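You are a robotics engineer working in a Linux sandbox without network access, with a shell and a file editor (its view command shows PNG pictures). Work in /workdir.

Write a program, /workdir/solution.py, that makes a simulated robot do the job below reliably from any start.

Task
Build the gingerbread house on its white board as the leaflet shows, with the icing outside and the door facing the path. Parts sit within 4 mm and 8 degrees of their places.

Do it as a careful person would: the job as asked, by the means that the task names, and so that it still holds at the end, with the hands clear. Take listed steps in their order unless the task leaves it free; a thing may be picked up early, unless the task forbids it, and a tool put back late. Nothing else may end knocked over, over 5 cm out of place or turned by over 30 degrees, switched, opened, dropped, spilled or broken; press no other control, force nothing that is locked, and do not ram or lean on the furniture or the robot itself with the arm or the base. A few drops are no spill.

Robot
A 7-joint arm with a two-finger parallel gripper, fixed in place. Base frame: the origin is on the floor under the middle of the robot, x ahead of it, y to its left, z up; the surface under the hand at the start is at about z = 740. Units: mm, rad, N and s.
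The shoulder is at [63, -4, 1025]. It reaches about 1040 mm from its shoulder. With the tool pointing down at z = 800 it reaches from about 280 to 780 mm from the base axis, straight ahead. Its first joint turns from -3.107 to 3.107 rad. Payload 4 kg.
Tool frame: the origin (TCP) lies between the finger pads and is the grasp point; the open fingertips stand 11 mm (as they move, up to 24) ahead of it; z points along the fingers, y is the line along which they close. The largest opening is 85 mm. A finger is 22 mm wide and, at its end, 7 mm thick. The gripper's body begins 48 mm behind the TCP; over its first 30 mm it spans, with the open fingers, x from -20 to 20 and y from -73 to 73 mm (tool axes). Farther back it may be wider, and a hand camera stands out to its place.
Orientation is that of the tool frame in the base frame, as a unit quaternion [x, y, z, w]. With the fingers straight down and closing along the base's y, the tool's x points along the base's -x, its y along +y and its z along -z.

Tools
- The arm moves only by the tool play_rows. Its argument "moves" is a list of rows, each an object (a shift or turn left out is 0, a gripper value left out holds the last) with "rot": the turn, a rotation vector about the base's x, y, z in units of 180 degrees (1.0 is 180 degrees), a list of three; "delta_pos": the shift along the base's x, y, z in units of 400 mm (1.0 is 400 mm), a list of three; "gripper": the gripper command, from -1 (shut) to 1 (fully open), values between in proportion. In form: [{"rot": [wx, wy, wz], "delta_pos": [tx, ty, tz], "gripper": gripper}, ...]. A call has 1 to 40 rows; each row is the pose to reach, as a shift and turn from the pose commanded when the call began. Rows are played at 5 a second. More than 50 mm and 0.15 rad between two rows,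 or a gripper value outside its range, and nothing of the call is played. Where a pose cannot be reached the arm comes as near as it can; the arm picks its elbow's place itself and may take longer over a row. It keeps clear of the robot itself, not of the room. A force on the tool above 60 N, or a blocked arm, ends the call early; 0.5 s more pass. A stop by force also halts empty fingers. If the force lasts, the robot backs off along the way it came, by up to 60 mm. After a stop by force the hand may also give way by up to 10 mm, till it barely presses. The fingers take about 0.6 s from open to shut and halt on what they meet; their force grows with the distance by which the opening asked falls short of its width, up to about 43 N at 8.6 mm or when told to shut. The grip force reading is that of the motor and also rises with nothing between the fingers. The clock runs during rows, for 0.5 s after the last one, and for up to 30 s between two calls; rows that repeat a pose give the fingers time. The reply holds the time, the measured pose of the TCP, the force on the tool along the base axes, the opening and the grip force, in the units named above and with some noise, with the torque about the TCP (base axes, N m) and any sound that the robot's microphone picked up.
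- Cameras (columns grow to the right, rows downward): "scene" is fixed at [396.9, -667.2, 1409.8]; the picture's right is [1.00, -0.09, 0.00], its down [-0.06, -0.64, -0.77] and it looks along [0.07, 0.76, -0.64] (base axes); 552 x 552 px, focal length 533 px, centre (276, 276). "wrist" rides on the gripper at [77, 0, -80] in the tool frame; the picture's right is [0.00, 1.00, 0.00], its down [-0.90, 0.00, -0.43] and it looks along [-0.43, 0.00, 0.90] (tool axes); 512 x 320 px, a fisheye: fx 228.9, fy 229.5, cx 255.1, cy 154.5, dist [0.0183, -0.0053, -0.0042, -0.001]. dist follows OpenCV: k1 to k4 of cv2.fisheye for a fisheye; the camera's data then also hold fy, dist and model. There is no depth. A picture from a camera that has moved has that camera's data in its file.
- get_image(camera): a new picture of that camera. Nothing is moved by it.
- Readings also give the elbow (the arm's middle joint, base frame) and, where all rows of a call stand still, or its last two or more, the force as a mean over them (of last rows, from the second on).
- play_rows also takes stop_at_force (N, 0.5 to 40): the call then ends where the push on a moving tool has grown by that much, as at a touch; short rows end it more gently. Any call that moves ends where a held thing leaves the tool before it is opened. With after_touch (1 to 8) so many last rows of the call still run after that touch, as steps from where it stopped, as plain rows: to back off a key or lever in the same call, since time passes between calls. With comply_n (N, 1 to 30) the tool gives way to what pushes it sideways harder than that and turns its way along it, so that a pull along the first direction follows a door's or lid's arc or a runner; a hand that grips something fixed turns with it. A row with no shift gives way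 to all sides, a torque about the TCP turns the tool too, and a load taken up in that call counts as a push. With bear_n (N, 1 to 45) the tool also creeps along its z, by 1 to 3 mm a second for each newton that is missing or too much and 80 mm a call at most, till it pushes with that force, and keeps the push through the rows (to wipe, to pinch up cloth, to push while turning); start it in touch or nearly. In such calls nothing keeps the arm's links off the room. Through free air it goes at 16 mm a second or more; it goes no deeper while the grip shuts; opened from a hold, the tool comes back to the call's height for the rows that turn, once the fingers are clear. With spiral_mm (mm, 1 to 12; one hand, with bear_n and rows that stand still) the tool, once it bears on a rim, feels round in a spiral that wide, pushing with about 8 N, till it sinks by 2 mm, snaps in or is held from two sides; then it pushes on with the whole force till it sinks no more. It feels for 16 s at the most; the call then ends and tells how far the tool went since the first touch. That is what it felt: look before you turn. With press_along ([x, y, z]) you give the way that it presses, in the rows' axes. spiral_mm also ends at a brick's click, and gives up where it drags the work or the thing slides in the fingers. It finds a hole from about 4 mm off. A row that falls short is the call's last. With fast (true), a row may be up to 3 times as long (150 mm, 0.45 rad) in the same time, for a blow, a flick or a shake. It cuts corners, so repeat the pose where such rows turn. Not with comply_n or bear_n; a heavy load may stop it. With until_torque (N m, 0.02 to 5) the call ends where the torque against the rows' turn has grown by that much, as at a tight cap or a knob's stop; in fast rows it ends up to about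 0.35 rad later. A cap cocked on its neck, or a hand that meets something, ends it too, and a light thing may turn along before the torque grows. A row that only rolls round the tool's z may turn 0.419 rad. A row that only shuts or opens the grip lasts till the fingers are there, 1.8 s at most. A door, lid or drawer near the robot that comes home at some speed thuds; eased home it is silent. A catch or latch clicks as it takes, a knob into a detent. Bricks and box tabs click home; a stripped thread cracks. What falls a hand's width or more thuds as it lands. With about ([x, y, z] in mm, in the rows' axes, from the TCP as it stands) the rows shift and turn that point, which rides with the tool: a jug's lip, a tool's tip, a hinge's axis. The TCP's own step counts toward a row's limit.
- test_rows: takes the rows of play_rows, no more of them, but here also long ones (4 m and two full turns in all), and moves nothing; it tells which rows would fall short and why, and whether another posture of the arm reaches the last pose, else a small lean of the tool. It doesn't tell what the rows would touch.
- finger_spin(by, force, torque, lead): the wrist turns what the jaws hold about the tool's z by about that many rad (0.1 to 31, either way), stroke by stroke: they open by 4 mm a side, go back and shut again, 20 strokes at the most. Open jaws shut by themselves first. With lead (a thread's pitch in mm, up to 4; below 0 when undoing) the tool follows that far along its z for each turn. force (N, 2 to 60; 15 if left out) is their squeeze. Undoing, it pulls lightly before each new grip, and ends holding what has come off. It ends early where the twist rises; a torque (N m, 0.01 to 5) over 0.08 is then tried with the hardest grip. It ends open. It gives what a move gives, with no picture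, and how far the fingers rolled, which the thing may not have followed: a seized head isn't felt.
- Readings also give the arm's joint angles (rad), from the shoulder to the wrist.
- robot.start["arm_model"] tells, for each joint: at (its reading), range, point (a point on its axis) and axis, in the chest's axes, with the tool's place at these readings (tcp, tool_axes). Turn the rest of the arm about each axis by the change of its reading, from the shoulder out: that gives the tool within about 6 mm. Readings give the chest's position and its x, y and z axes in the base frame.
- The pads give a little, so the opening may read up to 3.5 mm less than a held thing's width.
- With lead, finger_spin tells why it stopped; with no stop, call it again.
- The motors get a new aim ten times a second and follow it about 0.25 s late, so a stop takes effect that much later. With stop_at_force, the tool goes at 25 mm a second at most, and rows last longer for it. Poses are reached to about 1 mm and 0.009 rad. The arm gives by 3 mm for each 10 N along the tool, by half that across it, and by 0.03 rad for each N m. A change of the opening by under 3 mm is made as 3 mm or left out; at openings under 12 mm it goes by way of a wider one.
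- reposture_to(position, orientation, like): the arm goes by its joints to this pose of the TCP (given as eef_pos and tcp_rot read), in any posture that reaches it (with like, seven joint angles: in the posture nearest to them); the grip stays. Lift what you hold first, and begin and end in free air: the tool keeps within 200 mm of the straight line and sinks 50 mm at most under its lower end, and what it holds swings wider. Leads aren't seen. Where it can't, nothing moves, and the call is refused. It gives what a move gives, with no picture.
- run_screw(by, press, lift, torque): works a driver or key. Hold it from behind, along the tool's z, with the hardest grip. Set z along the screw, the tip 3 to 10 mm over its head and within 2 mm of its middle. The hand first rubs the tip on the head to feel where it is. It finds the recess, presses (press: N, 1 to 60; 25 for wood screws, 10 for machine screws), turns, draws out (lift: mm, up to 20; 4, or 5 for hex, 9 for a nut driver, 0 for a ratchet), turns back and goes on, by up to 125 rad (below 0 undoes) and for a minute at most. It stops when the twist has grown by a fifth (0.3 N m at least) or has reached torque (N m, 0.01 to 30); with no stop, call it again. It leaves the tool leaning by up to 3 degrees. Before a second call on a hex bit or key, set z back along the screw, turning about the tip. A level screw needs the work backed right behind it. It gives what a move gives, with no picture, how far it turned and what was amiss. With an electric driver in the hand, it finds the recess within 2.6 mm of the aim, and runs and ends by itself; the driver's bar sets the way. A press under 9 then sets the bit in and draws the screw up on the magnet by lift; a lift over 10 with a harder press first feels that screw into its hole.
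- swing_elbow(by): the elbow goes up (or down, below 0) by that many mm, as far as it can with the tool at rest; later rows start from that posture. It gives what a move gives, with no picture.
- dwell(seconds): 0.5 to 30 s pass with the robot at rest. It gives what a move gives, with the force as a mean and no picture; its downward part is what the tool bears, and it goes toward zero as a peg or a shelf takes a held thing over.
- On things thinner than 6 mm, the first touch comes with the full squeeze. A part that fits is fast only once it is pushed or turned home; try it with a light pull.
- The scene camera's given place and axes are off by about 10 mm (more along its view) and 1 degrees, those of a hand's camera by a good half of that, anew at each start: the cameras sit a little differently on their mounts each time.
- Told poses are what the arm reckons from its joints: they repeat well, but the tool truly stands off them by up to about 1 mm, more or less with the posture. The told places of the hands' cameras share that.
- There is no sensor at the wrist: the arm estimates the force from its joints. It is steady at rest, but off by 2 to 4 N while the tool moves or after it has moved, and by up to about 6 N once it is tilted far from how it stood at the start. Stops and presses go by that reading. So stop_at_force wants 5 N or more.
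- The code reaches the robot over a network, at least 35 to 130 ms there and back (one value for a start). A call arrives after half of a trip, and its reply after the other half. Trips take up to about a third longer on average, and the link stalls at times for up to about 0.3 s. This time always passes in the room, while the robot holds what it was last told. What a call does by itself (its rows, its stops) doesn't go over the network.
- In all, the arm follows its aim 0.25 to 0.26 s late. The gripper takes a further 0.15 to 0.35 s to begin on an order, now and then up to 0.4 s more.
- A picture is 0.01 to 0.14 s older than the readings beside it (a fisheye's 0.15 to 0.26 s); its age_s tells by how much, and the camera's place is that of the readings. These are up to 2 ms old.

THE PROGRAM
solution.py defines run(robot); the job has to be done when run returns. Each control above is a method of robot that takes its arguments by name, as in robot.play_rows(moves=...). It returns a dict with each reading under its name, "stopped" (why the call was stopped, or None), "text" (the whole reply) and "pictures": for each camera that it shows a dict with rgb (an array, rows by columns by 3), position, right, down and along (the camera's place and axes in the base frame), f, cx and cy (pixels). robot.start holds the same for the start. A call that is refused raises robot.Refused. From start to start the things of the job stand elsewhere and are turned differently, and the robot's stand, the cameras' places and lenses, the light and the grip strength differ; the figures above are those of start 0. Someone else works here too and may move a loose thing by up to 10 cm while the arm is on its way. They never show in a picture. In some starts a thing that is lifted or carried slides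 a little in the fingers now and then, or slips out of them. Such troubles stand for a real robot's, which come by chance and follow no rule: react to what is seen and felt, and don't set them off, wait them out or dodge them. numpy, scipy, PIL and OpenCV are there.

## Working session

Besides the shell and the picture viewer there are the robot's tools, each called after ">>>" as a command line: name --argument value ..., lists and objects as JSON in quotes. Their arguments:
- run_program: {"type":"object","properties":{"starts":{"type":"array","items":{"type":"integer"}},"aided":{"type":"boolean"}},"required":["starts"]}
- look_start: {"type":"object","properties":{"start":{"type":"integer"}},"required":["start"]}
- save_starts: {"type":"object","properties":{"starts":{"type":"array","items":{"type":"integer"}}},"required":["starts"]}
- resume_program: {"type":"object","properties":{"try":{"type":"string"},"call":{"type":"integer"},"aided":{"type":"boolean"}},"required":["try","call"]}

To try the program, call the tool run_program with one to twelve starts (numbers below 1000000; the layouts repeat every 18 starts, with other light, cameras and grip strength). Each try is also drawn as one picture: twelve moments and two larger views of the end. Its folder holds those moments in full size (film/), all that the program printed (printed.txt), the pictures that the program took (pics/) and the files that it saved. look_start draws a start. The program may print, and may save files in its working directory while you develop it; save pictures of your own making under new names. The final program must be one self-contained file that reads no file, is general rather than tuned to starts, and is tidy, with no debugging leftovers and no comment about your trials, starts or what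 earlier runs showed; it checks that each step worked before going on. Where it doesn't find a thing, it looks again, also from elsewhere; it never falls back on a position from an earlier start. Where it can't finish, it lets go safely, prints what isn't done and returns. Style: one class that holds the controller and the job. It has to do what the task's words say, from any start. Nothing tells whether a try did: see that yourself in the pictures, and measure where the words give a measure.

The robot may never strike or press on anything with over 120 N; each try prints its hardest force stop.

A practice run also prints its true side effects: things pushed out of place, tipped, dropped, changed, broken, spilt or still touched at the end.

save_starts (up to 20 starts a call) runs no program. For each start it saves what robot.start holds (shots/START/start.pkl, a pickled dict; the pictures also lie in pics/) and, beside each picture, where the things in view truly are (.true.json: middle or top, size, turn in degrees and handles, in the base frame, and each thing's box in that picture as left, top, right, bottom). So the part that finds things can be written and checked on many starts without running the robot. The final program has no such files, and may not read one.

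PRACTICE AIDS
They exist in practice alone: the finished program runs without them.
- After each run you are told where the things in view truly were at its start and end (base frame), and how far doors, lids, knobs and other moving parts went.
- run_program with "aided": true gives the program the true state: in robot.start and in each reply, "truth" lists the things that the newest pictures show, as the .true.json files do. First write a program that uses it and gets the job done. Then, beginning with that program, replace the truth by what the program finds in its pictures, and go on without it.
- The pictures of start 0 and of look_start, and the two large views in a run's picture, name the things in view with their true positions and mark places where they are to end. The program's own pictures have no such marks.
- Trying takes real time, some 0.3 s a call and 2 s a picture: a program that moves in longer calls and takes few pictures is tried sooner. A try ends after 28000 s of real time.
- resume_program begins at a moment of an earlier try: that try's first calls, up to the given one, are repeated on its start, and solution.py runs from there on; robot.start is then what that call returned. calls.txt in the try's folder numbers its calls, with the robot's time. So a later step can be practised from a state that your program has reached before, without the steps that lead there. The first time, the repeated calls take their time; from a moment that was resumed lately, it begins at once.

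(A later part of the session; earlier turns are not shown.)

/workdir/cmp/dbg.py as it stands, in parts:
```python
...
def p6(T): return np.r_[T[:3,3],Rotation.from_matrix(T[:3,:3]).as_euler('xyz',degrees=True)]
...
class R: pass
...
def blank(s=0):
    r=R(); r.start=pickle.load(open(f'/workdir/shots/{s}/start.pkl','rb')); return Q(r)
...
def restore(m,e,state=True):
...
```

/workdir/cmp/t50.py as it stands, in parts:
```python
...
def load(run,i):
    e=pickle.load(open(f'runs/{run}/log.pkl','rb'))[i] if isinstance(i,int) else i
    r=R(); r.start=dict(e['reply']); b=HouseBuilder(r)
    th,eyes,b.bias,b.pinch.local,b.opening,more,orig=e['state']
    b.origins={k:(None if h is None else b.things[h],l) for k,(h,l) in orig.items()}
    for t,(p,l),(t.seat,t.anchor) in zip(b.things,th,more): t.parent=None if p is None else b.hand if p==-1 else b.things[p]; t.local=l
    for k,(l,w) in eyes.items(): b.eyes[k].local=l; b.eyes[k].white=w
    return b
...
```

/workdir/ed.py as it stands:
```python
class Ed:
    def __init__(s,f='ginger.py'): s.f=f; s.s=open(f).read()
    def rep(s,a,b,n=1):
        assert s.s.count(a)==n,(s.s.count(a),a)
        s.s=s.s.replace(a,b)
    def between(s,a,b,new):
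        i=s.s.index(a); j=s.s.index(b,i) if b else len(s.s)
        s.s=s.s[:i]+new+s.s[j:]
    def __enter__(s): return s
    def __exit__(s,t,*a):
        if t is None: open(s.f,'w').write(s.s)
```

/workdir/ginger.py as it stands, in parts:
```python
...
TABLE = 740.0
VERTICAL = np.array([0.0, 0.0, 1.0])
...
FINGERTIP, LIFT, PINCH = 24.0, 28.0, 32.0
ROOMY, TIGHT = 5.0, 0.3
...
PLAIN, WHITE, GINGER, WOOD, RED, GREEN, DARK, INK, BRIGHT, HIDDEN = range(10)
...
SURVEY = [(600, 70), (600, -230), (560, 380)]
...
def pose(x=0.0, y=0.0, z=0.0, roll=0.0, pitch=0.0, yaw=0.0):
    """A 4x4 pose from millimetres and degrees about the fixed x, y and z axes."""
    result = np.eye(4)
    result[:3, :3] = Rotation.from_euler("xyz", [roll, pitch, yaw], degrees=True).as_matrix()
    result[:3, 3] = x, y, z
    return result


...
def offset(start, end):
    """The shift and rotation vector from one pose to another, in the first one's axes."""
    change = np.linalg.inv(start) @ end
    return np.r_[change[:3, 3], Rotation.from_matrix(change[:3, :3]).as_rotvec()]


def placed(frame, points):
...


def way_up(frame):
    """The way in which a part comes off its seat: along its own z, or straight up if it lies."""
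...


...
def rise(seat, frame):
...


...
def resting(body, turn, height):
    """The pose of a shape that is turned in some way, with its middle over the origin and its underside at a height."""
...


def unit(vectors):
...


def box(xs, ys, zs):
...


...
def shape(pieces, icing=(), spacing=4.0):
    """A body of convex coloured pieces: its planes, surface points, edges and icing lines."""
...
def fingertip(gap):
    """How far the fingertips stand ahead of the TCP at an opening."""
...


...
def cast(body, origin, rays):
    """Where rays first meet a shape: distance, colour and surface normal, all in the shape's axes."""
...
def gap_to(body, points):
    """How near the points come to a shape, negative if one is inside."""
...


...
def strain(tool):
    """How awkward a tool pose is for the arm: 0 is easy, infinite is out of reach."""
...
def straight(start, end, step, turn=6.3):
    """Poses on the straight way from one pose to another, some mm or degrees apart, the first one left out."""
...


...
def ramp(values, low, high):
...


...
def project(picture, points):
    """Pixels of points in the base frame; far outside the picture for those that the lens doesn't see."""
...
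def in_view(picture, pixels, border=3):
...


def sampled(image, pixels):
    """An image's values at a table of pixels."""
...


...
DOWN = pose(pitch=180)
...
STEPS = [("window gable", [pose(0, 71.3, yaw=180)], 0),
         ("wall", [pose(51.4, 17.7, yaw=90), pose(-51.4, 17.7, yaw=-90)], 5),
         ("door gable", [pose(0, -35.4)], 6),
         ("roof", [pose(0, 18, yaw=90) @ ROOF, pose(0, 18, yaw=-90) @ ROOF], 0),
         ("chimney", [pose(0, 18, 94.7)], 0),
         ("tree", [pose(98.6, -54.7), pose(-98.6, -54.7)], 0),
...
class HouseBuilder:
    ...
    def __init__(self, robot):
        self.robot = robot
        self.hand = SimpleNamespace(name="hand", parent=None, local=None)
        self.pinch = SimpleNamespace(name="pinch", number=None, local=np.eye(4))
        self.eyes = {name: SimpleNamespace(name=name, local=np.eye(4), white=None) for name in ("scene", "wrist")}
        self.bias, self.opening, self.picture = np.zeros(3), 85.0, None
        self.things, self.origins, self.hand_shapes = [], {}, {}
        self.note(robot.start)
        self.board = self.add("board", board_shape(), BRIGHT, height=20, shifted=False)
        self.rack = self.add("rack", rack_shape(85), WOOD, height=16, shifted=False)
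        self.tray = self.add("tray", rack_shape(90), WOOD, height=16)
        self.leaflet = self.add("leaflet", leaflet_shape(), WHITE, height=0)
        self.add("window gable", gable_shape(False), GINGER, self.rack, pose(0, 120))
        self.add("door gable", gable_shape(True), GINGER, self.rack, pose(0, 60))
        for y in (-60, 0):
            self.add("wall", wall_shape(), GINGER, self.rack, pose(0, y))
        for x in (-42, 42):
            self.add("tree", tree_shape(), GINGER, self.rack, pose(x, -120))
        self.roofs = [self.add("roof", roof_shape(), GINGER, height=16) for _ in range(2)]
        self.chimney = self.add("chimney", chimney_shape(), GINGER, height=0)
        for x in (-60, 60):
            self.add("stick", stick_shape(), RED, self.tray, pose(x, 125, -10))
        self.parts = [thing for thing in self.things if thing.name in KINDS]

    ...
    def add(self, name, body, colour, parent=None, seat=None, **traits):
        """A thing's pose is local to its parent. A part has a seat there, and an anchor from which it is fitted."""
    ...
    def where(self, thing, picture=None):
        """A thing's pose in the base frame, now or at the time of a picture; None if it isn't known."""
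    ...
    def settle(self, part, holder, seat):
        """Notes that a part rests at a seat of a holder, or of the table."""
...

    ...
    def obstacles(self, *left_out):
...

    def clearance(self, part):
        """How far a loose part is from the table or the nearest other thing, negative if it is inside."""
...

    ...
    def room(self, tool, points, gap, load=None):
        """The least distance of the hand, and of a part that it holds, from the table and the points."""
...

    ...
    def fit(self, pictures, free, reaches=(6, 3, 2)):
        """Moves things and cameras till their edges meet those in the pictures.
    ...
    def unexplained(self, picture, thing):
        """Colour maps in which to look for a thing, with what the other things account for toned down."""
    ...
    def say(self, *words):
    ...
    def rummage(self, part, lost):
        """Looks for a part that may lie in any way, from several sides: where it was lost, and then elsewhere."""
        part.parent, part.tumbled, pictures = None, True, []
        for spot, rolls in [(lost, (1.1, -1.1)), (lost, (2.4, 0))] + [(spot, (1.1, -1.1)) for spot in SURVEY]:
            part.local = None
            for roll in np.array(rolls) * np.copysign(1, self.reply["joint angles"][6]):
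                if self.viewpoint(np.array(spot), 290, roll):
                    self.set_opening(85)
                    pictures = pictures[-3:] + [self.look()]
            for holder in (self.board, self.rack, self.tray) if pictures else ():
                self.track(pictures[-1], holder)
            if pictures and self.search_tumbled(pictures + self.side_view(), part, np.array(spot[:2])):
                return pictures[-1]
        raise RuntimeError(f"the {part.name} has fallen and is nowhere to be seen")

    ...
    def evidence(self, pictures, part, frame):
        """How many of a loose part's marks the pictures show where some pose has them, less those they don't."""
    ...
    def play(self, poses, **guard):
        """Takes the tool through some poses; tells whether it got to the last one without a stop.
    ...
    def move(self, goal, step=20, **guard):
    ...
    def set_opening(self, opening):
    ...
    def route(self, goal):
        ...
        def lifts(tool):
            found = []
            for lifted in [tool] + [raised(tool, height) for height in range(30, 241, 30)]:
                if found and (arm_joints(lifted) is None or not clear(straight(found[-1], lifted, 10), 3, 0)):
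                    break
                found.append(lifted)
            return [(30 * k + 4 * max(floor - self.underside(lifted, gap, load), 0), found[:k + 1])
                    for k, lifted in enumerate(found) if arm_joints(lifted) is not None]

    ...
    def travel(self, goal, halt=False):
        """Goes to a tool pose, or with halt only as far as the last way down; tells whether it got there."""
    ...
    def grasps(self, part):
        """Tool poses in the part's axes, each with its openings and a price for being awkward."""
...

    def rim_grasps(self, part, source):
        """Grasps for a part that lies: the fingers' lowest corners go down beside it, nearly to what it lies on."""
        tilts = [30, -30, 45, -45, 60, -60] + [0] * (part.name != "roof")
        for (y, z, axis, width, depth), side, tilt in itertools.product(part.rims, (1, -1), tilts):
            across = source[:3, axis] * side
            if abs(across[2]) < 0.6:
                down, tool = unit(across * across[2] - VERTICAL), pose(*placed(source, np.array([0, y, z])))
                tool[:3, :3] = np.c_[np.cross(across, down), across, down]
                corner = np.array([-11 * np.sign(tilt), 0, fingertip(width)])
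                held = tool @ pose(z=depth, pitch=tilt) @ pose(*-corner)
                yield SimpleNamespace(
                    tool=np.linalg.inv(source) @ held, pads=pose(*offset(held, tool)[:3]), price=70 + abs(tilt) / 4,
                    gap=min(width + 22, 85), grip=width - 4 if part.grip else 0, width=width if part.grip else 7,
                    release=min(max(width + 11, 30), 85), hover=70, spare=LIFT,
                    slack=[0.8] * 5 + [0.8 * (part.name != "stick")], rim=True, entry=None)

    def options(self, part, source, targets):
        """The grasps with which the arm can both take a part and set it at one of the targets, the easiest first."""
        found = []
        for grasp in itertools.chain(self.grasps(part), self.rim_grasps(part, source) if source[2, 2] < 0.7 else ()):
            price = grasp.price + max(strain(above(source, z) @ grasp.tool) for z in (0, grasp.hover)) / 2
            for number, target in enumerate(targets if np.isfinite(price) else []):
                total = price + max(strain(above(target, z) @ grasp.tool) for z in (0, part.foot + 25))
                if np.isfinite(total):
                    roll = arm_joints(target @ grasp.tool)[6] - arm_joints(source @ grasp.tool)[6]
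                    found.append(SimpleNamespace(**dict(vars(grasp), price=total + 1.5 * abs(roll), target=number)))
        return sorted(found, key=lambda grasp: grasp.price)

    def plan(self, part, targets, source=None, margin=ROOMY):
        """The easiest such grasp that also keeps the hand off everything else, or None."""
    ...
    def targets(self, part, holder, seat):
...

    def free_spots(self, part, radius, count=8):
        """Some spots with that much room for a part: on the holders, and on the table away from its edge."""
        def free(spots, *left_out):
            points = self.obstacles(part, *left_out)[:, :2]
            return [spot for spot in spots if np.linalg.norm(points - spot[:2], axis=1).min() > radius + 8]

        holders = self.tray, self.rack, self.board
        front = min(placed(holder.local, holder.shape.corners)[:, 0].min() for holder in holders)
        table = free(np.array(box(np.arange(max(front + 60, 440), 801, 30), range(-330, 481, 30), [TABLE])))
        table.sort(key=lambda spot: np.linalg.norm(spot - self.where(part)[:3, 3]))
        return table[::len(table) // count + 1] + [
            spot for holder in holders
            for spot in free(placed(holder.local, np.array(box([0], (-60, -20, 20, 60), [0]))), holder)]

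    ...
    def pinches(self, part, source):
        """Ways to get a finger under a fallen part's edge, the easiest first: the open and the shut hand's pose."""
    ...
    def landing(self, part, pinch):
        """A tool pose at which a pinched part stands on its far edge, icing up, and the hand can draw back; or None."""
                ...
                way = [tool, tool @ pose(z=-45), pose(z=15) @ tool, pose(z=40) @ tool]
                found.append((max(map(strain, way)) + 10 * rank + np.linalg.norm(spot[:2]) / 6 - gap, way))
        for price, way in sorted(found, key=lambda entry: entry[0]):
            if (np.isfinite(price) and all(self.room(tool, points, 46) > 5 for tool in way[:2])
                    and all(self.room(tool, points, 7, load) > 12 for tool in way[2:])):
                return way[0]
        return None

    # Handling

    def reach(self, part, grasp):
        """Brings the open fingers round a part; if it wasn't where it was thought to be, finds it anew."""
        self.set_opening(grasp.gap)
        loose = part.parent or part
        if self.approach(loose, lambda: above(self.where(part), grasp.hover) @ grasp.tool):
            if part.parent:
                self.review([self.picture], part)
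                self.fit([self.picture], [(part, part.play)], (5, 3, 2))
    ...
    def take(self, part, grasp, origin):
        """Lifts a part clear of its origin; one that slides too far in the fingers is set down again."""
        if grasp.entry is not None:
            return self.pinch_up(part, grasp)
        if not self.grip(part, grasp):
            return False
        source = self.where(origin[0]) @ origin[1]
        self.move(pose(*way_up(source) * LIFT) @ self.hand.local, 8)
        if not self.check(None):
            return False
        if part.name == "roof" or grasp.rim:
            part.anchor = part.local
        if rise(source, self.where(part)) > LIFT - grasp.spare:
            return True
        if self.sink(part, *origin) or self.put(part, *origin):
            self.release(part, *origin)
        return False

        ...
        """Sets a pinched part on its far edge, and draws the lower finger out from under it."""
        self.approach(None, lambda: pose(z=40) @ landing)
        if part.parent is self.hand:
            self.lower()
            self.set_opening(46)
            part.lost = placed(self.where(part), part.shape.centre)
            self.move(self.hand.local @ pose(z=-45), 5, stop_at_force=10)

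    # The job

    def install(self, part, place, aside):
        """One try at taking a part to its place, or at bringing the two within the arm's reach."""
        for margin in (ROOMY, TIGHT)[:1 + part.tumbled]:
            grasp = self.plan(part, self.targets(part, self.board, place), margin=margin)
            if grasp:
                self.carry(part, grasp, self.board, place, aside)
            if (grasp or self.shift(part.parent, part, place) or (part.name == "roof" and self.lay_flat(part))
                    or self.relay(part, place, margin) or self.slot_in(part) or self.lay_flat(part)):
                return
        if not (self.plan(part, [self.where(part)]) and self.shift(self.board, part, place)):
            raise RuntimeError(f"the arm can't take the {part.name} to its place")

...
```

```bash
cd /workdir && python - <<'E'
from ed import *
with Ed() as e:
    e.between('''    def traces(self, picture, part):''','''    def evidence(self''','''    def traces(self, picture, part):
        """Where a picture speaks for a part (1: its colours where nothing else has them) or against it (-1)."""
        maps = self.unexplained(picture, part)
        shown = maps[..., np.intersect1d(part.shape.colours, (GINGER, RED, GREEN))].max(2)
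        filled = cv2.morphologyEx(np.maximum(shown, maps[..., RED]), cv2.MORPH_CLOSE, np.ones((15, 15)))
        return ramp(shown, 0.3, 0.6) - ramp(filled, 0.3, 0)

    def silhouettes(self, cover, part, spot):
        """Poses near a spot in which a part covers its traces, the best first; it tends to lie square to a holder."""
        cell = np.clip(part.shape.radius / 14, 3.5, 5)
        border, inner, storeys = (int(length / cell) + 1 for length in (part.shape.radius, 130, 70))
        steps, heights = cell * np.arange(-inner - border, inner + border + 1), cell * np.arange(storeys + 2 * border)
        xs, ys = np.meshgrid(spot[0] + steps, spot[1] + steps, indexing="ij")
        grid = np.stack(np.broadcast_arrays(xs, ys, TABLE + heights[:, None, None]), -1)
        field, found, width = np.array([cover(storey) for storey in grid], np.float32), [], 2 * inner + 1
        holder = min(self.board.local, self.rack.local, key=lambda frame: np.linalg.norm(frame[:2, 3] - spot))
        for roll, yaw in itertools.product(np.arange(0, 181, 22.5), range(0, 360, 15)):
            for spin in np.arange(0, 360, 360 / max(4 * round(4 * np.sin(np.radians(roll))) * part.sided, 1)):
                rest = resting(part.shape, holder @ pose(roll=roll, yaw=yaw) @ pose(yaw=spin), 0)
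                cells = (placed(rest, part.shape.tinted) / cell).round().astype(int) + [border, border, 0]
                score = sum(field[k:k + storeys, i:i + width, j:j + width] for i, j, k in cells) / len(cells)
                score[heights[:storeys] > 23] -= 0.15
                square = part.sided and spin % 180 == 0 and yaw % 90 == 0
                for _ in range(3 if square else 1):
                    k, i, j = np.unravel_index(score.argmax(), score.shape)
                    found.append((score[k, i, j] + 0.2 * square, pose(*grid[k, i + border, j + border]) @ rest))
                    score[:, max(i - 2, 0):i + 3, max(j - 2, 0):j + 3] = -1
        return [frame for _, frame in sorted(found, key=lambda entry: -entry[0])]

    def search_tumbled(self, pictures, part, spot):
        """Looks for a part in every attitude, and puts it at the pose that all the pictures bear out, if any."""
        freedom, traces = np.r_[np.ones(5), part.sided], [self.traces(picture, part) for picture in pictures]

        def cover(points):
            tables = [project(picture, points) for picture in pictures]
            return np.mean([sampled(trace, table) * in_view(picture, table)
                            for picture, trace, table in zip(pictures, traces, tables)], 0)

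        def weigh(frame, reaches=(4, 3, 2, 2), leeway=3.5):
            part.local = frame
            share = self.fit(pictures, [(part, 12 * freedom)], reaches)[0]
            likeness = np.mean(sorted(self.likeness(picture, part) for picture in pictures)[-2:])
            covered = cover(placed(part.local, part.shape.tinted)[None]).mean()
            adrift = max(abs(self.clearance(part)) / leeway - 1, 0)
            return share + likeness + min(covered, 0.4) - 0.7 * adrift, share, covered, part.local

        def ranked(trials):
            return sorted(trials, key=lambda trial: -trial[0])

        rough = ranked(weigh(frame, (7, 4, 2), 8) for frame in self.silhouettes(cover, part, spot)[:120])
        trials, middle = ranked(weigh(trial[-1]) for trial in rough[:16]), pose(*part.shape.centre)
        shifts = [pose(*step * sign) for step in 6 * np.diag(freedom) for sign in (1, -1)]
        for changes in ([pose(roll=180), pose(pitch=180), pose(yaw=180)], shifts, shifts):
            best = trials[0][-1] @ middle
            trials = ranked(trials + [weigh(best @ change @ np.linalg.inv(middle)) for change in changes])
        merit, share, covered, best = trials[0]
        sure = covered > 0.15 and min(share - 0.7, merit - 1.84) > (-0.08 if part.shape.radius > 55 else 0)
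        best = max([best, best @ pose(yaw=180)], key=functools.partial(self.evidence, pictures, part))
        part.local = best if sure else None
        self.say("tumbled", part, part.local, merit, share, best)
        return sure

''')
E
export OMP_NUM_THREADS=1 OPENBLAS_NUM_THREADS=1; (python t69.py "[18,121,35,113,32,33,109,102,58,115,122,126,127,22,26,0,17]" > o1.txt 2>&1 &  python t72.py "[(121,'wall'),(122,'wall'),(126,'wall'),(122,'window gable'),(122,'tree'),(126,'tree'),(115,'tree'),(104,'stick'),(59,'stick'),(59,'chimney'),(59,'tree'),(93,'roof'),(93,'tree'),(104,'wall'),(127,'wall')]" > o2.txt 2>&1; wait); cut -c1-60 o1.txt  | sed 's/  */ /g' | paste - -; cat o2.txt | sed 's/  */ /g' | paste - - - 
```

```text
18 wall SURE 1.99 0.81 [0.8 0.8] ok 0 0 11s	121 wall SURE 1.97 0.86 [1. 0.6] ok 0 0 11s
35 roof SURE 1.97 0.78 [1. 0.4 0.5] ok 0 0 26s	113 roof SURE 1.83 0.67 [0.7 0.8 0.9] DIFF 6 2 [ 636 -47 7
32 roof SURE 1.90 0.73 [0.2 0.4 0.3] DIFF 16 4 [ 448 64 7	33 roof SURE 1.91 0.64 [0.9 0.8 1. ] DIFF 17 180 [ 523 7 
109 roof SURE 1.80 0.70 [0.7 0.9 0.8] ok 2 6 26s	102 roof SURE 1.80 0.67 [0.6 0.8 0.9] nolabel [ 636 -46 77
58 roof SURE 1.88 0.82 [0.1 0. 0.5] nolabel [586 -16 797 13	115 window SURE 1.77 0.83 [0.8 0. 0.2] ok 1 0 19s
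122 window SURE 2.12 0.92 [0.6 0.2] ok 0 0 14s	126 wall SURE 1.88 0.82 [0.6 0.4 0.6] ok 0 1 15s
127 window SURE 2.10 0.89 [0.2 0.6 0.4] ok 1 1 17s	22 wall SURE 1.86 0.80 [0.4 0.4 0.5] nolabel [564 402 766 -3
26 stick SURE 2.13 0.88 [0.3 1. 0.5] ok 0 2 17s	0 chimne SURE 2.27 0.98 [0.9 0.8 0.8] ok 0 0 18s
17 stick SURE 2.14 0.83 [0.8 0.2 0.3] DIFF 8 17 [466 112 761	
121 wall no 1.67 0.64 [0.4 0. ]	122 wall no 1.52 0.54 [0.1 0.3]	126 wall no 1.67 0.84 [0.1 0.3 0.2]
122 window no 1.48 0.47 [0.1 0.2]	122 tree no 1.53 0.78 [0. 0.3]	126 tree no 1.53 0.53 [0.1 0.6 0.4]
115 tree no 1.47 0.64 [0.6 0. 0.2]	104 stick no 1.81 0.83 [-0. 0.2 -0.1]	59 stick no 1.36 0.60 [ 0.2 -0.1 -0. ]
59 chimne no 1.56 0.73 [0.1 0. 0.2]	59 tree no 1.50 0.47 [0.1 0. 0.1]	93 roof no 1.44 0.68 [ 0. -0. 0.3]
93 tree no 1.48 0.66 [ 0.1 -0. 0.1]	104 wall no 1.30 0.55 [-0. 0.4 0.2]	127 wall no 1.45 0.71 [0. 0.2 0.2]
```

```bash
cd /workdir && cp ginger.py old/ginger_v16.py && cat > t73.py <<'E'
from t69 import *
EXTRA={22:[564,402,766,-38,1,-83],39:[627,-45,778,-133,0,-5],54:[451,60,764,-178,-9,-39],56:[450,155,800,123,0,-99],58:[586,-16,797,130,0,-10],102:[636,-44,779,-127,0,0]}
def st(i):
    d=pickle.load(open(f'fallen/{i}.pkl','rb')); b=blank(0); b.say=lambda *a:None
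    e=d['groups'][-1][-1]; restore(b,e); part=b.things[d['k']]; part.parent=None; part.tumbled=True
    part.local=pose(*EXTRA[i]) if i in EXTRA else d['true']
    b.origins={k:(None if h is None else b.things[h],l) for k,(h,l) in e['state'][6].items()}
    step=[s for s in STEPS if s[0]==part.name][0]
    taken=[p.seat[:3,3] for p in b.parts if p.parent is b.board and p.name==part.name]
    return b,part,[p for p in step[1] if not any(np.allclose(p[:3,3],t) for t in taken)]
def chain(b,part,places):
    out=[]
    def carry(part,grasp,holder,seat,aside=0):
        out.append(getattr(holder,'name','table')+('^' if grasp.entry is not None else '*' if grasp.rim else '')+'%d'%grasp.price)
        b.settle(part,holder,seat@pose(yaw=part.turns[grasp.target]))
    def shift(holder,part,place):
        if holder is None or getattr(holder,'shifted',True) or not b.shifts(holder,part,place) or not any(o.parent is holder and o.name in("wall","door gable","window gable") for o in b.parts): return False
        holder.local=b.shifts(holder,part,place)[0]; holder.shifted=True; out.append('shift '+holder.name); return True
    def pinch_up(part,pinch): b.p=pinch; return True
    def set_down(part,landing):
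        f=landing@np.linalg.inv(b.p.tool); low=placed(f,part.shape.corners)[:,2].min(); c=placed(f,part.shape.centre)
        n=b.p.edge[:3,2]; w=f[:3,:3]@n; R=Rotation.align_vectors([[0,0,np.sign(w[2])]],[w])[0].as_matrix(); T=np.eye(4); T[:3,:3]=R@f[:3,:3]
        part.local=pose(*c[:2])@resting(part.shape,T,low); out.append('flat'+str(c[:2].round()))
    def slide(part,tool,goal): out.append('drag%s'%(goal-part.local)[:2,3].round()); part.local=goal
    b.carry,b.shift,b.pinch_up,b.set_down,b.rummage,b.slide=carry,shift,pinch_up,set_down,lambda *a:None,slide; t=time.time()
    try:
        for _ in range(6):
            b.install(part,min(places,key=lambda p:getattr(b.plan(part,b.targets(part,b.board,p)),'price',500)),0)
            if part.parent is b.board: break
        ok='ok' if part.parent is b.board else 'loop'
    except RuntimeError: ok='stuck'
    return ok,out,'%.0fs'%(time.time()-t)
if __name__=='__main__':
  for i in eval(sys.argv[1]):
    b,part,places=st(i); print(i,part.name,p6(part.local).round().astype(int),*chain(b,part,places),flush=True)
E
export OMP_NUM_THREADS=1 OPENBLAS_NUM_THREADS=1; (python t73.py "[121,122,126,127,128,22,94,95,78,20,18,23,0,26]" > o1.txt 2>&1 &  python t73.py "[39,54,56,58,103,112,77,59,93]" > o2.txt 2>&1; wait); cat o1.txt o2.txt | sed 's/  */ /g'
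```

```text
121 wall [561 419 765 0 0 -84] ok ['board36'] 0s
122 window gable [599 418 766 18 0 -95] stuck [] 7s
126 wall [553 298 766 0 0 -89] ok ['rack^0', 'board1'] 28s
127 window gable [692 409 765 0 0 -83] ok ['board32'] 2s
128 window gable [748 403 744 -90 0 -93] ok ['table*85', 'board*79'] 2s
22 wall [564 402 766 -38 1 -83] ok ['rack^40', 'board1'] 6s
94 window gable [593 404 763 37 5 -86] ok ['rack^65', 'board2'] 3s
95 window gable [ 733 417 761 -100 -1 -81] stuck [] 3s
78 door gable [590 341 758 90 0 -93] ok ['rack*82', 'board2'] 0s
20 wall [438 375 760 89 0 103] stuck [] 18s
18 wall [501 438 765 0 0 -83] ok ['board1'] 0s
23 wall [564 352 765 0 0 -82] ok ['board2'] 0s
0 chimney [756 -88 748 -87 0 65] ok ['table*72', 'table*90', 'board10'] 33s
26 stick [585 -44 746 89 -3 -42] ok ['board*82'] 12s
39 roof [ 627 -45 778 -133 0 -5] ok ['flat[ 490. -330.]', 'board1'] 2s
54 roof [ 451 60 764 -178 -9 -39] ok ['flat[ 485. -330.]', 'board13'] 1s
56 roof [450 155 800 123 0 -99] ok ['flat[ 449. -330.]', 'board10'] 3s
58 roof [586 -16 797 130 0 -10] ok ['flat[776. 480.]', 'board35'] 3s
103 roof [ 806 -2 765 -162 -3 95] stuck [] 15s
112 roof [ 808 31 763 -172 -3 93] stuck [] 11s
77 roof [ 754 243 765 -170 2 110] stuck [] 12s
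59 roof [478 107 800 62 0 -35] ok ['board11'] 0s
93 roof [ 596 84 798 61 0 -102] ok ['board17'] 0s
```

```bash
cd /workdir && python - <<'E'
from ed import *
with Ed() as e:
    e.between('''    def rim_grasps(self, part, source):''','''    def options(self''','''    def rim_grasps(self, part, source):
        """Grasps for a fallen part: the fingers' corners go down beside it, nearly to what it lies or leans on."""
        tilts = [30, -30, 45, -45, 60, -60] + [0] * (part.name != "roof")
        up = VERTICAL if source[2, 2] < 0.7 else source[:3, 1] * np.sign(source[2, 1])
        for (y, z, axis, width, depth), side, tilt in itertools.product(part.rims, (1, -1), tilts):
            across = source[:3, axis] * side
            if abs(across[2]) < 0.6:
                down, tool = unit(across * (across @ up) - up), pose(*placed(source, np.array([0, y, z])))
                tool[:3, :3] = np.c_[np.cross(across, down), across, down]
                corner = np.array([-11 * np.sign(tilt), 0, fingertip(width)])
                held = tool @ pose(z=depth, pitch=tilt) @ pose(*-corner)
                yield SimpleNamespace(
                    tool=np.linalg.inv(source) @ held, pads=pose(*offset(held, tool)[:3]), price=70 + abs(tilt) / 4,
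                    gap=min(width + 22, 85), grip=width - 4 if part.grip else 0, width=width if part.grip else 7,
                    release=min(max(width + 11, 30), 85), hover=70, spare=LIFT,
                    slack=[0.8] * 5 + [0.8 * part.sided], rim=True, entry=None)

''')
    e.rep('''        found = []
        for grasp in itertools.chain(self.grasps(part), self.rim_grasps(part, source) if source[2, 2] < 0.7 else ()):''',
'''        found, fallen = [], source[2, 2] < (0.98 if part.width == 7 and part.parent is None else 0.7)
        for grasp in itertools.chain(self.grasps(part), self.rim_grasps(part, source) if fallen else ()):''')
    e.rep('''        self.move(pose(*way_up(source) * LIFT) @ self.hand.local, 8)
''','''        up = source[:3, 2] if source[2, 2] > 0.97 else VERTICAL
        self.move(pose(*up * LIFT) @ self.hand.local, 8)
''')
    e.rep("if rise(source, self.where(part)) > LIFT - grasp.spare:","if (self.where(part) - source)[:3, 3] @ up > LIFT - grasp.spare:")
    e.rep('''    # Handling
''','''    def drags(self, part):
        """Poses to which a lying part can be slid and where it can be gripped, the nearest first."""
        points, middle = self.obstacles(part), placed(part.local, part.shape.centre)
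        points = points[points[:, 2] > placed(part.local, part.shape.corners)[:, 2].min() + 4]
        headings = [pose(yaw=heading)[:3, 0] for heading in range(0, 360, 15)]
        margin = min(gap_to(part.shape, placed(np.linalg.inv(part.local), points)), 4) - 1.5
        for length in range(15, 241, 15):
            headings = [heading for heading in headings if gap_to(
                part.shape, placed(np.linalg.inv(part.local), points - length * heading)) > margin]
            for heading in sorted(headings, key=lambda heading: heading[:2] @ (middle[:2] - SURVEY[0])):
                goal, end = pose(*length * heading) @ part.local, middle + length * heading
                if length % 30 == 0 and self.well_inside(end) and (
                        self.plan(part, [goal], goal, 2 * ROOMY) or self.pinches(part, goal)):
                    yield goal

    def presses(self, part, goal):
        """Tool poses at which the shut fingers press on a part's middle and can take it along, the easiest first."""
        inverse, points, found = np.linalg.inv(part.local), self.obstacles(part), []
        top = placed(part.local, part.shape.centre) + 100 * VERTICAL
        top[2] -= cast(part.shape, placed(inverse, top), -inverse[None, :3, 2])[0][0]
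        for yaw, tilt in itertools.product(range(0, 360, 15), range(-45, 46, 15)):
            tool = pose(*top, yaw=yaw) @ DOWN @ pose(pitch=tilt) @ pose(11 * np.sign(tilt), z=-FINGERTIP)
            way = [pose(z=30) @ tool, tool] + straight(tool, goal @ inverse @ tool, 20)
            found.append((max(strain(way[k]) for k in (0, 1, -1)) + abs(tilt), way))
        return (way[1] for price, way in sorted(found, key=lambda entry: entry[0])
                if np.isfinite(price) and all(self.room(tool, points, 0) > 3 for tool in way))

    # Handling
''')
    e.rep('''        holders = self.tray, self.rack, self.board
        front = min(placed(holder.local, holder.shape.corners)[:, 0].min() for holder in holders)
        table = free(np.array(box(np.arange(max(front + 60, 440), 801, 30), range(-330, 481, 30), [TABLE])))
''','''        table = free(filter(self.well_inside, np.array(box(range(440, 801, 30), range(-330, 481, 30), [TABLE]))))
''')
    e.rep('''            spot for holder in holders
''','''            spot for holder in self.holders
''')
    e.rep('''    def free_spots(self''','''    def well_inside(self, spot):
        """Whether a spot lies safely away from the table's edges."""
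        front = min(placed(holder.local, holder.shape.corners)[:, 0].min() for holder in self.holders)
        return max(front + 60, 440) <= spot[0] < 840 and -330 <= spot[1] <= 480

    def free_spots(self''')
    e.rep('''        self.leaflet = self.add(''','''        self.holders = self.tray, self.rack, self.board
        self.leaflet = self.add(''')
    e.rep("for holder in (self.board, self.rack, self.tray) if pictures else ():","for holder in self.holders if pictures else ():")
    e.rep('''    # The job
''','''    def drag(self, part):
        """Slides a fallen part into the open under the fingertips; tells whether there is a way to do that."""
        for goal in itertools.islice(self.drags(part), 12) if part.parent is None and part.local[2, 2] < 0.7 else ():
            for tool in self.presses(part, goal):
                self.say("drag", part, part.local, goal, tool)
                self.slide(part, tool, goal)
                return True
        return False

    def slide(self, part, tool, goal):
        """Presses lightly on a part from a tool pose, moves it to a goal, and looks where it has got to."""
        shift = goal @ np.linalg.inv(part.local)
        self.set_opening(0)
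        if self.travel(pose(z=30) @ tool):
            self.move(pose(z=-8) @ tool, 2, stop_at_force=6)
            self.say("pressed", self.reply["force"], offset(tool, self.hand.local))
            pressing = pose(z=-2) @ self.hand.local
            self.play([pressing] + straight(pressing, shift @ pressing, 5), stop_at_force=25)
            self.say("slid", self.reply["force"], offset(shift @ tool, self.hand.local))
            self.move(pose(z=30) @ self.hand.local, 8)
        self.rummage(part, placed(goal, part.shape.centre))

    # The job
''')
    e.rep('''        if not (self.plan(part, [self.where(part)]) and self.shift(self.board, part, place)):''',
'''        if not (self.drag(part) or self.plan(part, [self.where(part)]) and self.shift(self.board, part, place)):''')
E
export OMP_NUM_THREADS=1 OPENBLAS_NUM_THREADS=1; (python t73.py "[122,95,20,115,94,22]" > o1.txt 2>&1 &  python t73.py "[103,112,77]" > o2.txt 2>&1; wait); cat o1.txt o2.txt | sed 's/  */ /g'
```

```text
122 window gable [599 418 766 18 0 -95] stuck [] 8s
95 window gable [ 733 417 761 -100 -1 -81] ok ['drag[ 0. -30.]', 'table*92', 'rack*85', 'board50'] 6s
20 wall [438 375 760 89 0 103] ok ['drag[ 16. -58.]', 'table*86', 'board18'] 32s
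115 window gable [738 375 762 36 2 -93] ok ['rack^35', 'shift rack', 'board13'] 3s
94 window gable [593 404 763 37 5 -86] ok ['rack^65', 'board2'] 5s
22 wall [564 402 766 -38 1 -83] ok ['rack^40', 'board1'] 7s
103 roof [ 806 -2 765 -162 -3 95] ok ['drag[ 0. 30.]', 'flat[ 553. -230.]', 'board44'] 19s
112 roof [ 808 31 763 -172 -3 93] ok ['drag[-23. -87.]', 'flat[530. 480.]', 'tray3', 'board50'] 24s
77 roof [ 754 243 765 -170 2 110] ok ['drag[16. 58.]', 'flat[ 500. -330.]', 'board81'] 26s
```

```bash
cd /workdir && ls && wc -l ginger.py && cat solution.py && cat dev.py && cat sabotage.json; ls runs | tail -5
```

```text
__pycache__
ba.py
blocked_gable.pkl
blocked_tree.pkl
cmp
cols.pkl
dbg.py
dev.py
dev_wrapper.py
e1.py
e10.py
e11.py
e12.py
e13.py
e14.py
e15.py
e16.py
e17.py
e18.py
e19.py
e2.py
e20.py
e3.py
e4.py
e5.py
e6.py
e7.py
e70.py
e8.py
e9.py
ed.py
endv.py
ev.py
ev2.py
exp.json
exp1.py
explib.py
fallen
final.py
ginger.py
he14.npy
hook_letgo.py
judge.py
lay.py
leaf.pkl
mkfinal.py
o1.txt
o2.txt
old
pics
plantest.py
probe_state.py
prof
replay.py
replay1.pkl
replay2.pkl
replay3.pkl
replay4.pkl
replay89.py
resume.json
runs
sabotage.json
sh.py
sheet.py
shots
show.py
slides.py
solution.py
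start0
state89.pkl
states.pkl
summ.py
t10.py
t11.py
t12.py
t13.py
t14.py
t15.py
t16.py
t20.pkl
t20.py
t21.py
t22.py
t23.py
t30.py
t31.py
t32.py
t32_a.pkl
t32_b.pkl
t32a.txt
t33.py
t34.py
t35.py
t40.py
t41.py
t42.py
t43.py
t44.py
t50.py
t51.py
t52.py
t53.py
t54.py
t55.py
t56.py
t57.py
t58.py
t58_new.txt
t58_new2.txt
t58_old.txt
t59.py
t60.py
t61.py
t62.py
t63.py
t64.py
t65.py
t66.py
t67.py
t68.py
t69.py
t70.py
t71.py
t72.py
t73.py
truth.py
v
v8794.png
v89.png
v89b.png
vis.py
1763 ginger.py
import sys
sys.path.insert(0,'/workdir')
from dev import run
import ginger,pickle,traceback,sys,time,copy,os,json,glob
import numpy as np
from ginger import *
from truth import NAMES,tpose
np.set_printoptions(suppress=True,precision=2,linewidth=200)
def p6(T): return np.r_[T[:3,3],Rotation.from_matrix(T[:3,:3]).as_euler('xyz',degrees=True)]
class Counted:
    def __init__(s,robot): s._r=robot; s.n=0; s.start=robot.start; s.Refused=robot.Refused
    def __getattr__(s,k):
        f=getattr(s._r,k)
        def g(**kw):
            s.n+=1; o=f(**kw)
            for line in o.get('text','').split('\n'):
                if any(w in line.lower() for w in('sound','heard','thud','click','crack','left','slip')) : print('   TEXT',s.n,line[:200])
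            return o
        return g
class Dev(HouseBuilder):
    def __init__(s,robot):
        s.cfg=json.load(open('/workdir/sabotage.json')) if os.path.exists('/workdir/sabotage.json') else {}; s.hit=set(); s.rng=np.random.default_rng()
        s.log=[];s.truth=None;s.t0=time.time();s.last={}
        super().__init__(Counted(robot))
    def state(s):
        return [(None if t.parent is None else getattr(t.parent,'number',-1),t.local) for t in s.things],{k:(e.local,e.white) for k,e in s.eyes.items()},s.bias.copy(),s.pinch.local,s.opening,[(t.seat,t.anchor) for t in s.things],{k:(getattr(h,'number',None),l) for k,(h,l) in s.origins.items()}
    def look(s,camera='wrist'):
        o=s.robot.get_image(camera=camera); d=o['pictures'][camera]
        f=sys._getframe(1); h=s.held()
        while f.f_code.co_name=='check': f=f.f_back
        pic=s.develop(camera,d)
        d=dict(d); d['rgb']=np.asarray(d['rgb'],np.uint8)
        s.log.append(dict(tag=f.f_code.co_name,call=s.robot.n,camera=camera,data=d,truth=o.get('truth'),reply={k:v for k,v in s.reply.items() if k not in('pictures','truth')},state=s.state(),lifted=getattr(h,'lifted',False)))
        if camera=='wrist' or f.f_code.co_name!='side_view': print(f"#{len(s.log)-1} c{s.robot.n} t={s.reply['clock']:.0f} {f.f_code.co_name} {camera} real={time.time()-s.t0:.0f} q={np.array(s.reply['joint angles']).round(1)}")
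        for t in camera=='wrist' and o.get('truth') or []:
            n=NAMES.get(t['name'])
            if n is None: continue
            c=[x for x in s.things if x.name==n and s.where(x) is not None]
            if not c or n=='leaflet': continue
            x=min(c,key=lambda x:np.linalg.norm(placed(s.where(x),x.shape.centre)-t['centre']))
            e=placed(s.where(x),x.shape.centre)-t['centre']
            if x is h or np.linalg.norm(e)>4 and np.linalg.norm(e-s.last.get(x.number,0))>2: print('     TRUTH',n,t['centre'],t['yaw'],t['tilt'],'mine-true',e.round(1))
            s.last[x.number]=e
        return pic
    def put(s,part,holder,seat,aside=0):
        cfg=s.cfg
        if holder is s.board and part.name in cfg.get('kinds',[]) and part.number not in s.hit:
            s.hit.add(part.number)
            a=s.rng.uniform(0,6.28); r=s.rng.uniform(0,cfg.get('side',0)); h=s.rng.uniform(50,75)
            s.say('SABOTAGE',part,r,h)
            s.move(pose(z=h)@s.hand.local,20)
            if r>.1: s.move(pose(r*np.cos(a),r*np.sin(a))@s.hand.local,20)
            o=s.opening; s.set_opening(min(part.grasp.gap+8,85)); s.move(pose(z=15)@s.hand.local,20); s.set_opening(o)
            s.check(None)
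            if part.parent is not s.hand: return False
        return super().put(part,holder,seat,aside)
    def sink(s,part,holder,seat):
        if holder is s.board and part.name in s.cfg.get('over',[]) and part.name not in s.hit and (s.rng.random()<.5 or any(p.name==part.name and p.parent is s.board for p in s.parts) or sum(p.name==part.name for p in s.parts)==1):
            s.hit.add(part.name)
            h=s.rng.uniform(15,45); s.say('SABOTAGE over',part,h)
            s.move(s.over(part,holder,seat,part.foot+h),20)
            o=s.opening; s.set_opening(part.grasp.width+4); s.set_opening(o)
            s.check(None)
            if part.parent is not s.hand: return False
        return super().sink(part,holder,seat)
    def grasps(s,part):
        for g in super().grasps(part):
            if part.name=='stick' and s.cfg.get('lean') and g.price>70 and abs(g.tool[2,1])>.1: g.price-=120
            yield g
    def carry_out(s,name,places,aside):
        super().carry_out(name,places,aside)
        if name==s.cfg.get('until'): raise RuntimeError('enough')
    def say(s,*w):
        o=[]
        for x in w:
            if isinstance(x,SimpleNamespace): o.append(x.name)
            elif isinstance(x,np.ndarray) and x.shape==(4,4): o.append(str(p6(x)))
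            elif isinstance(x,np.ndarray) and x.shape==(6,): o.append(str(np.r_[x[:3],np.degrees(x[3:])]))
            elif isinstance(x,float): o.append(f'{x:.2f}')
            elif isinstance(x,list): o.append(str(np.array(x)))
            else: o.append(str(x).replace('\n',' | '))
        print('  ',*o)
def run(robot):
    out=sys.stdout; sys.stdout=open('dev.txt','w',buffering=1)
    b=Dev(robot)
    if robot.start['clock']>1:
        r,i=json.load(open('/workdir/resume.json'))
        e=pickle.load(open(f'/workdir/runs/{r}/log.pkl','rb'))[i]
        th,eyes,b.bias,b.pinch.local,b.opening,more,orig=e['state']; b.origins={k:(None if h is None else b.things[h],l) for k,(h,l) in orig.items()}; b.robot.n=e['call']
        for t,(p,l),(t.seat,t.anchor) in zip(b.things,th,more): t.parent=None if p is None else b.hand if p==-1 else b.things[p]; t.local=l
        for k,(l,w) in eyes.items(): b.eyes[k].local=l; b.eyes[k].white=w
        for t in b.parts: t.lifted=True; t.tumbled=t.parent is None and t.number in b.origins
    try:
        if os.path.exists('/workdir/hook.py'): exec(open('/workdir/hook.py').read(),dict(globals(),b=b,robot=b.robot))
        else: b.build()
    except Exception: traceback.print_exc(file=sys.stdout); b.look()
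    b.look('scene')
    pickle.dump(b.log,open('log.pkl','wb'))
    sys.stdout.flush(); sys.stdout=out
    print(*[l for l in open('dev.txt').read().split('\n') if l[:1] not in '# '][-3:])
{"kinds":["window gable","door gable","wall"],"side":45,"until":"door gable"}
051_start14
051_start16
051_start3
051_start5
051_start8
```

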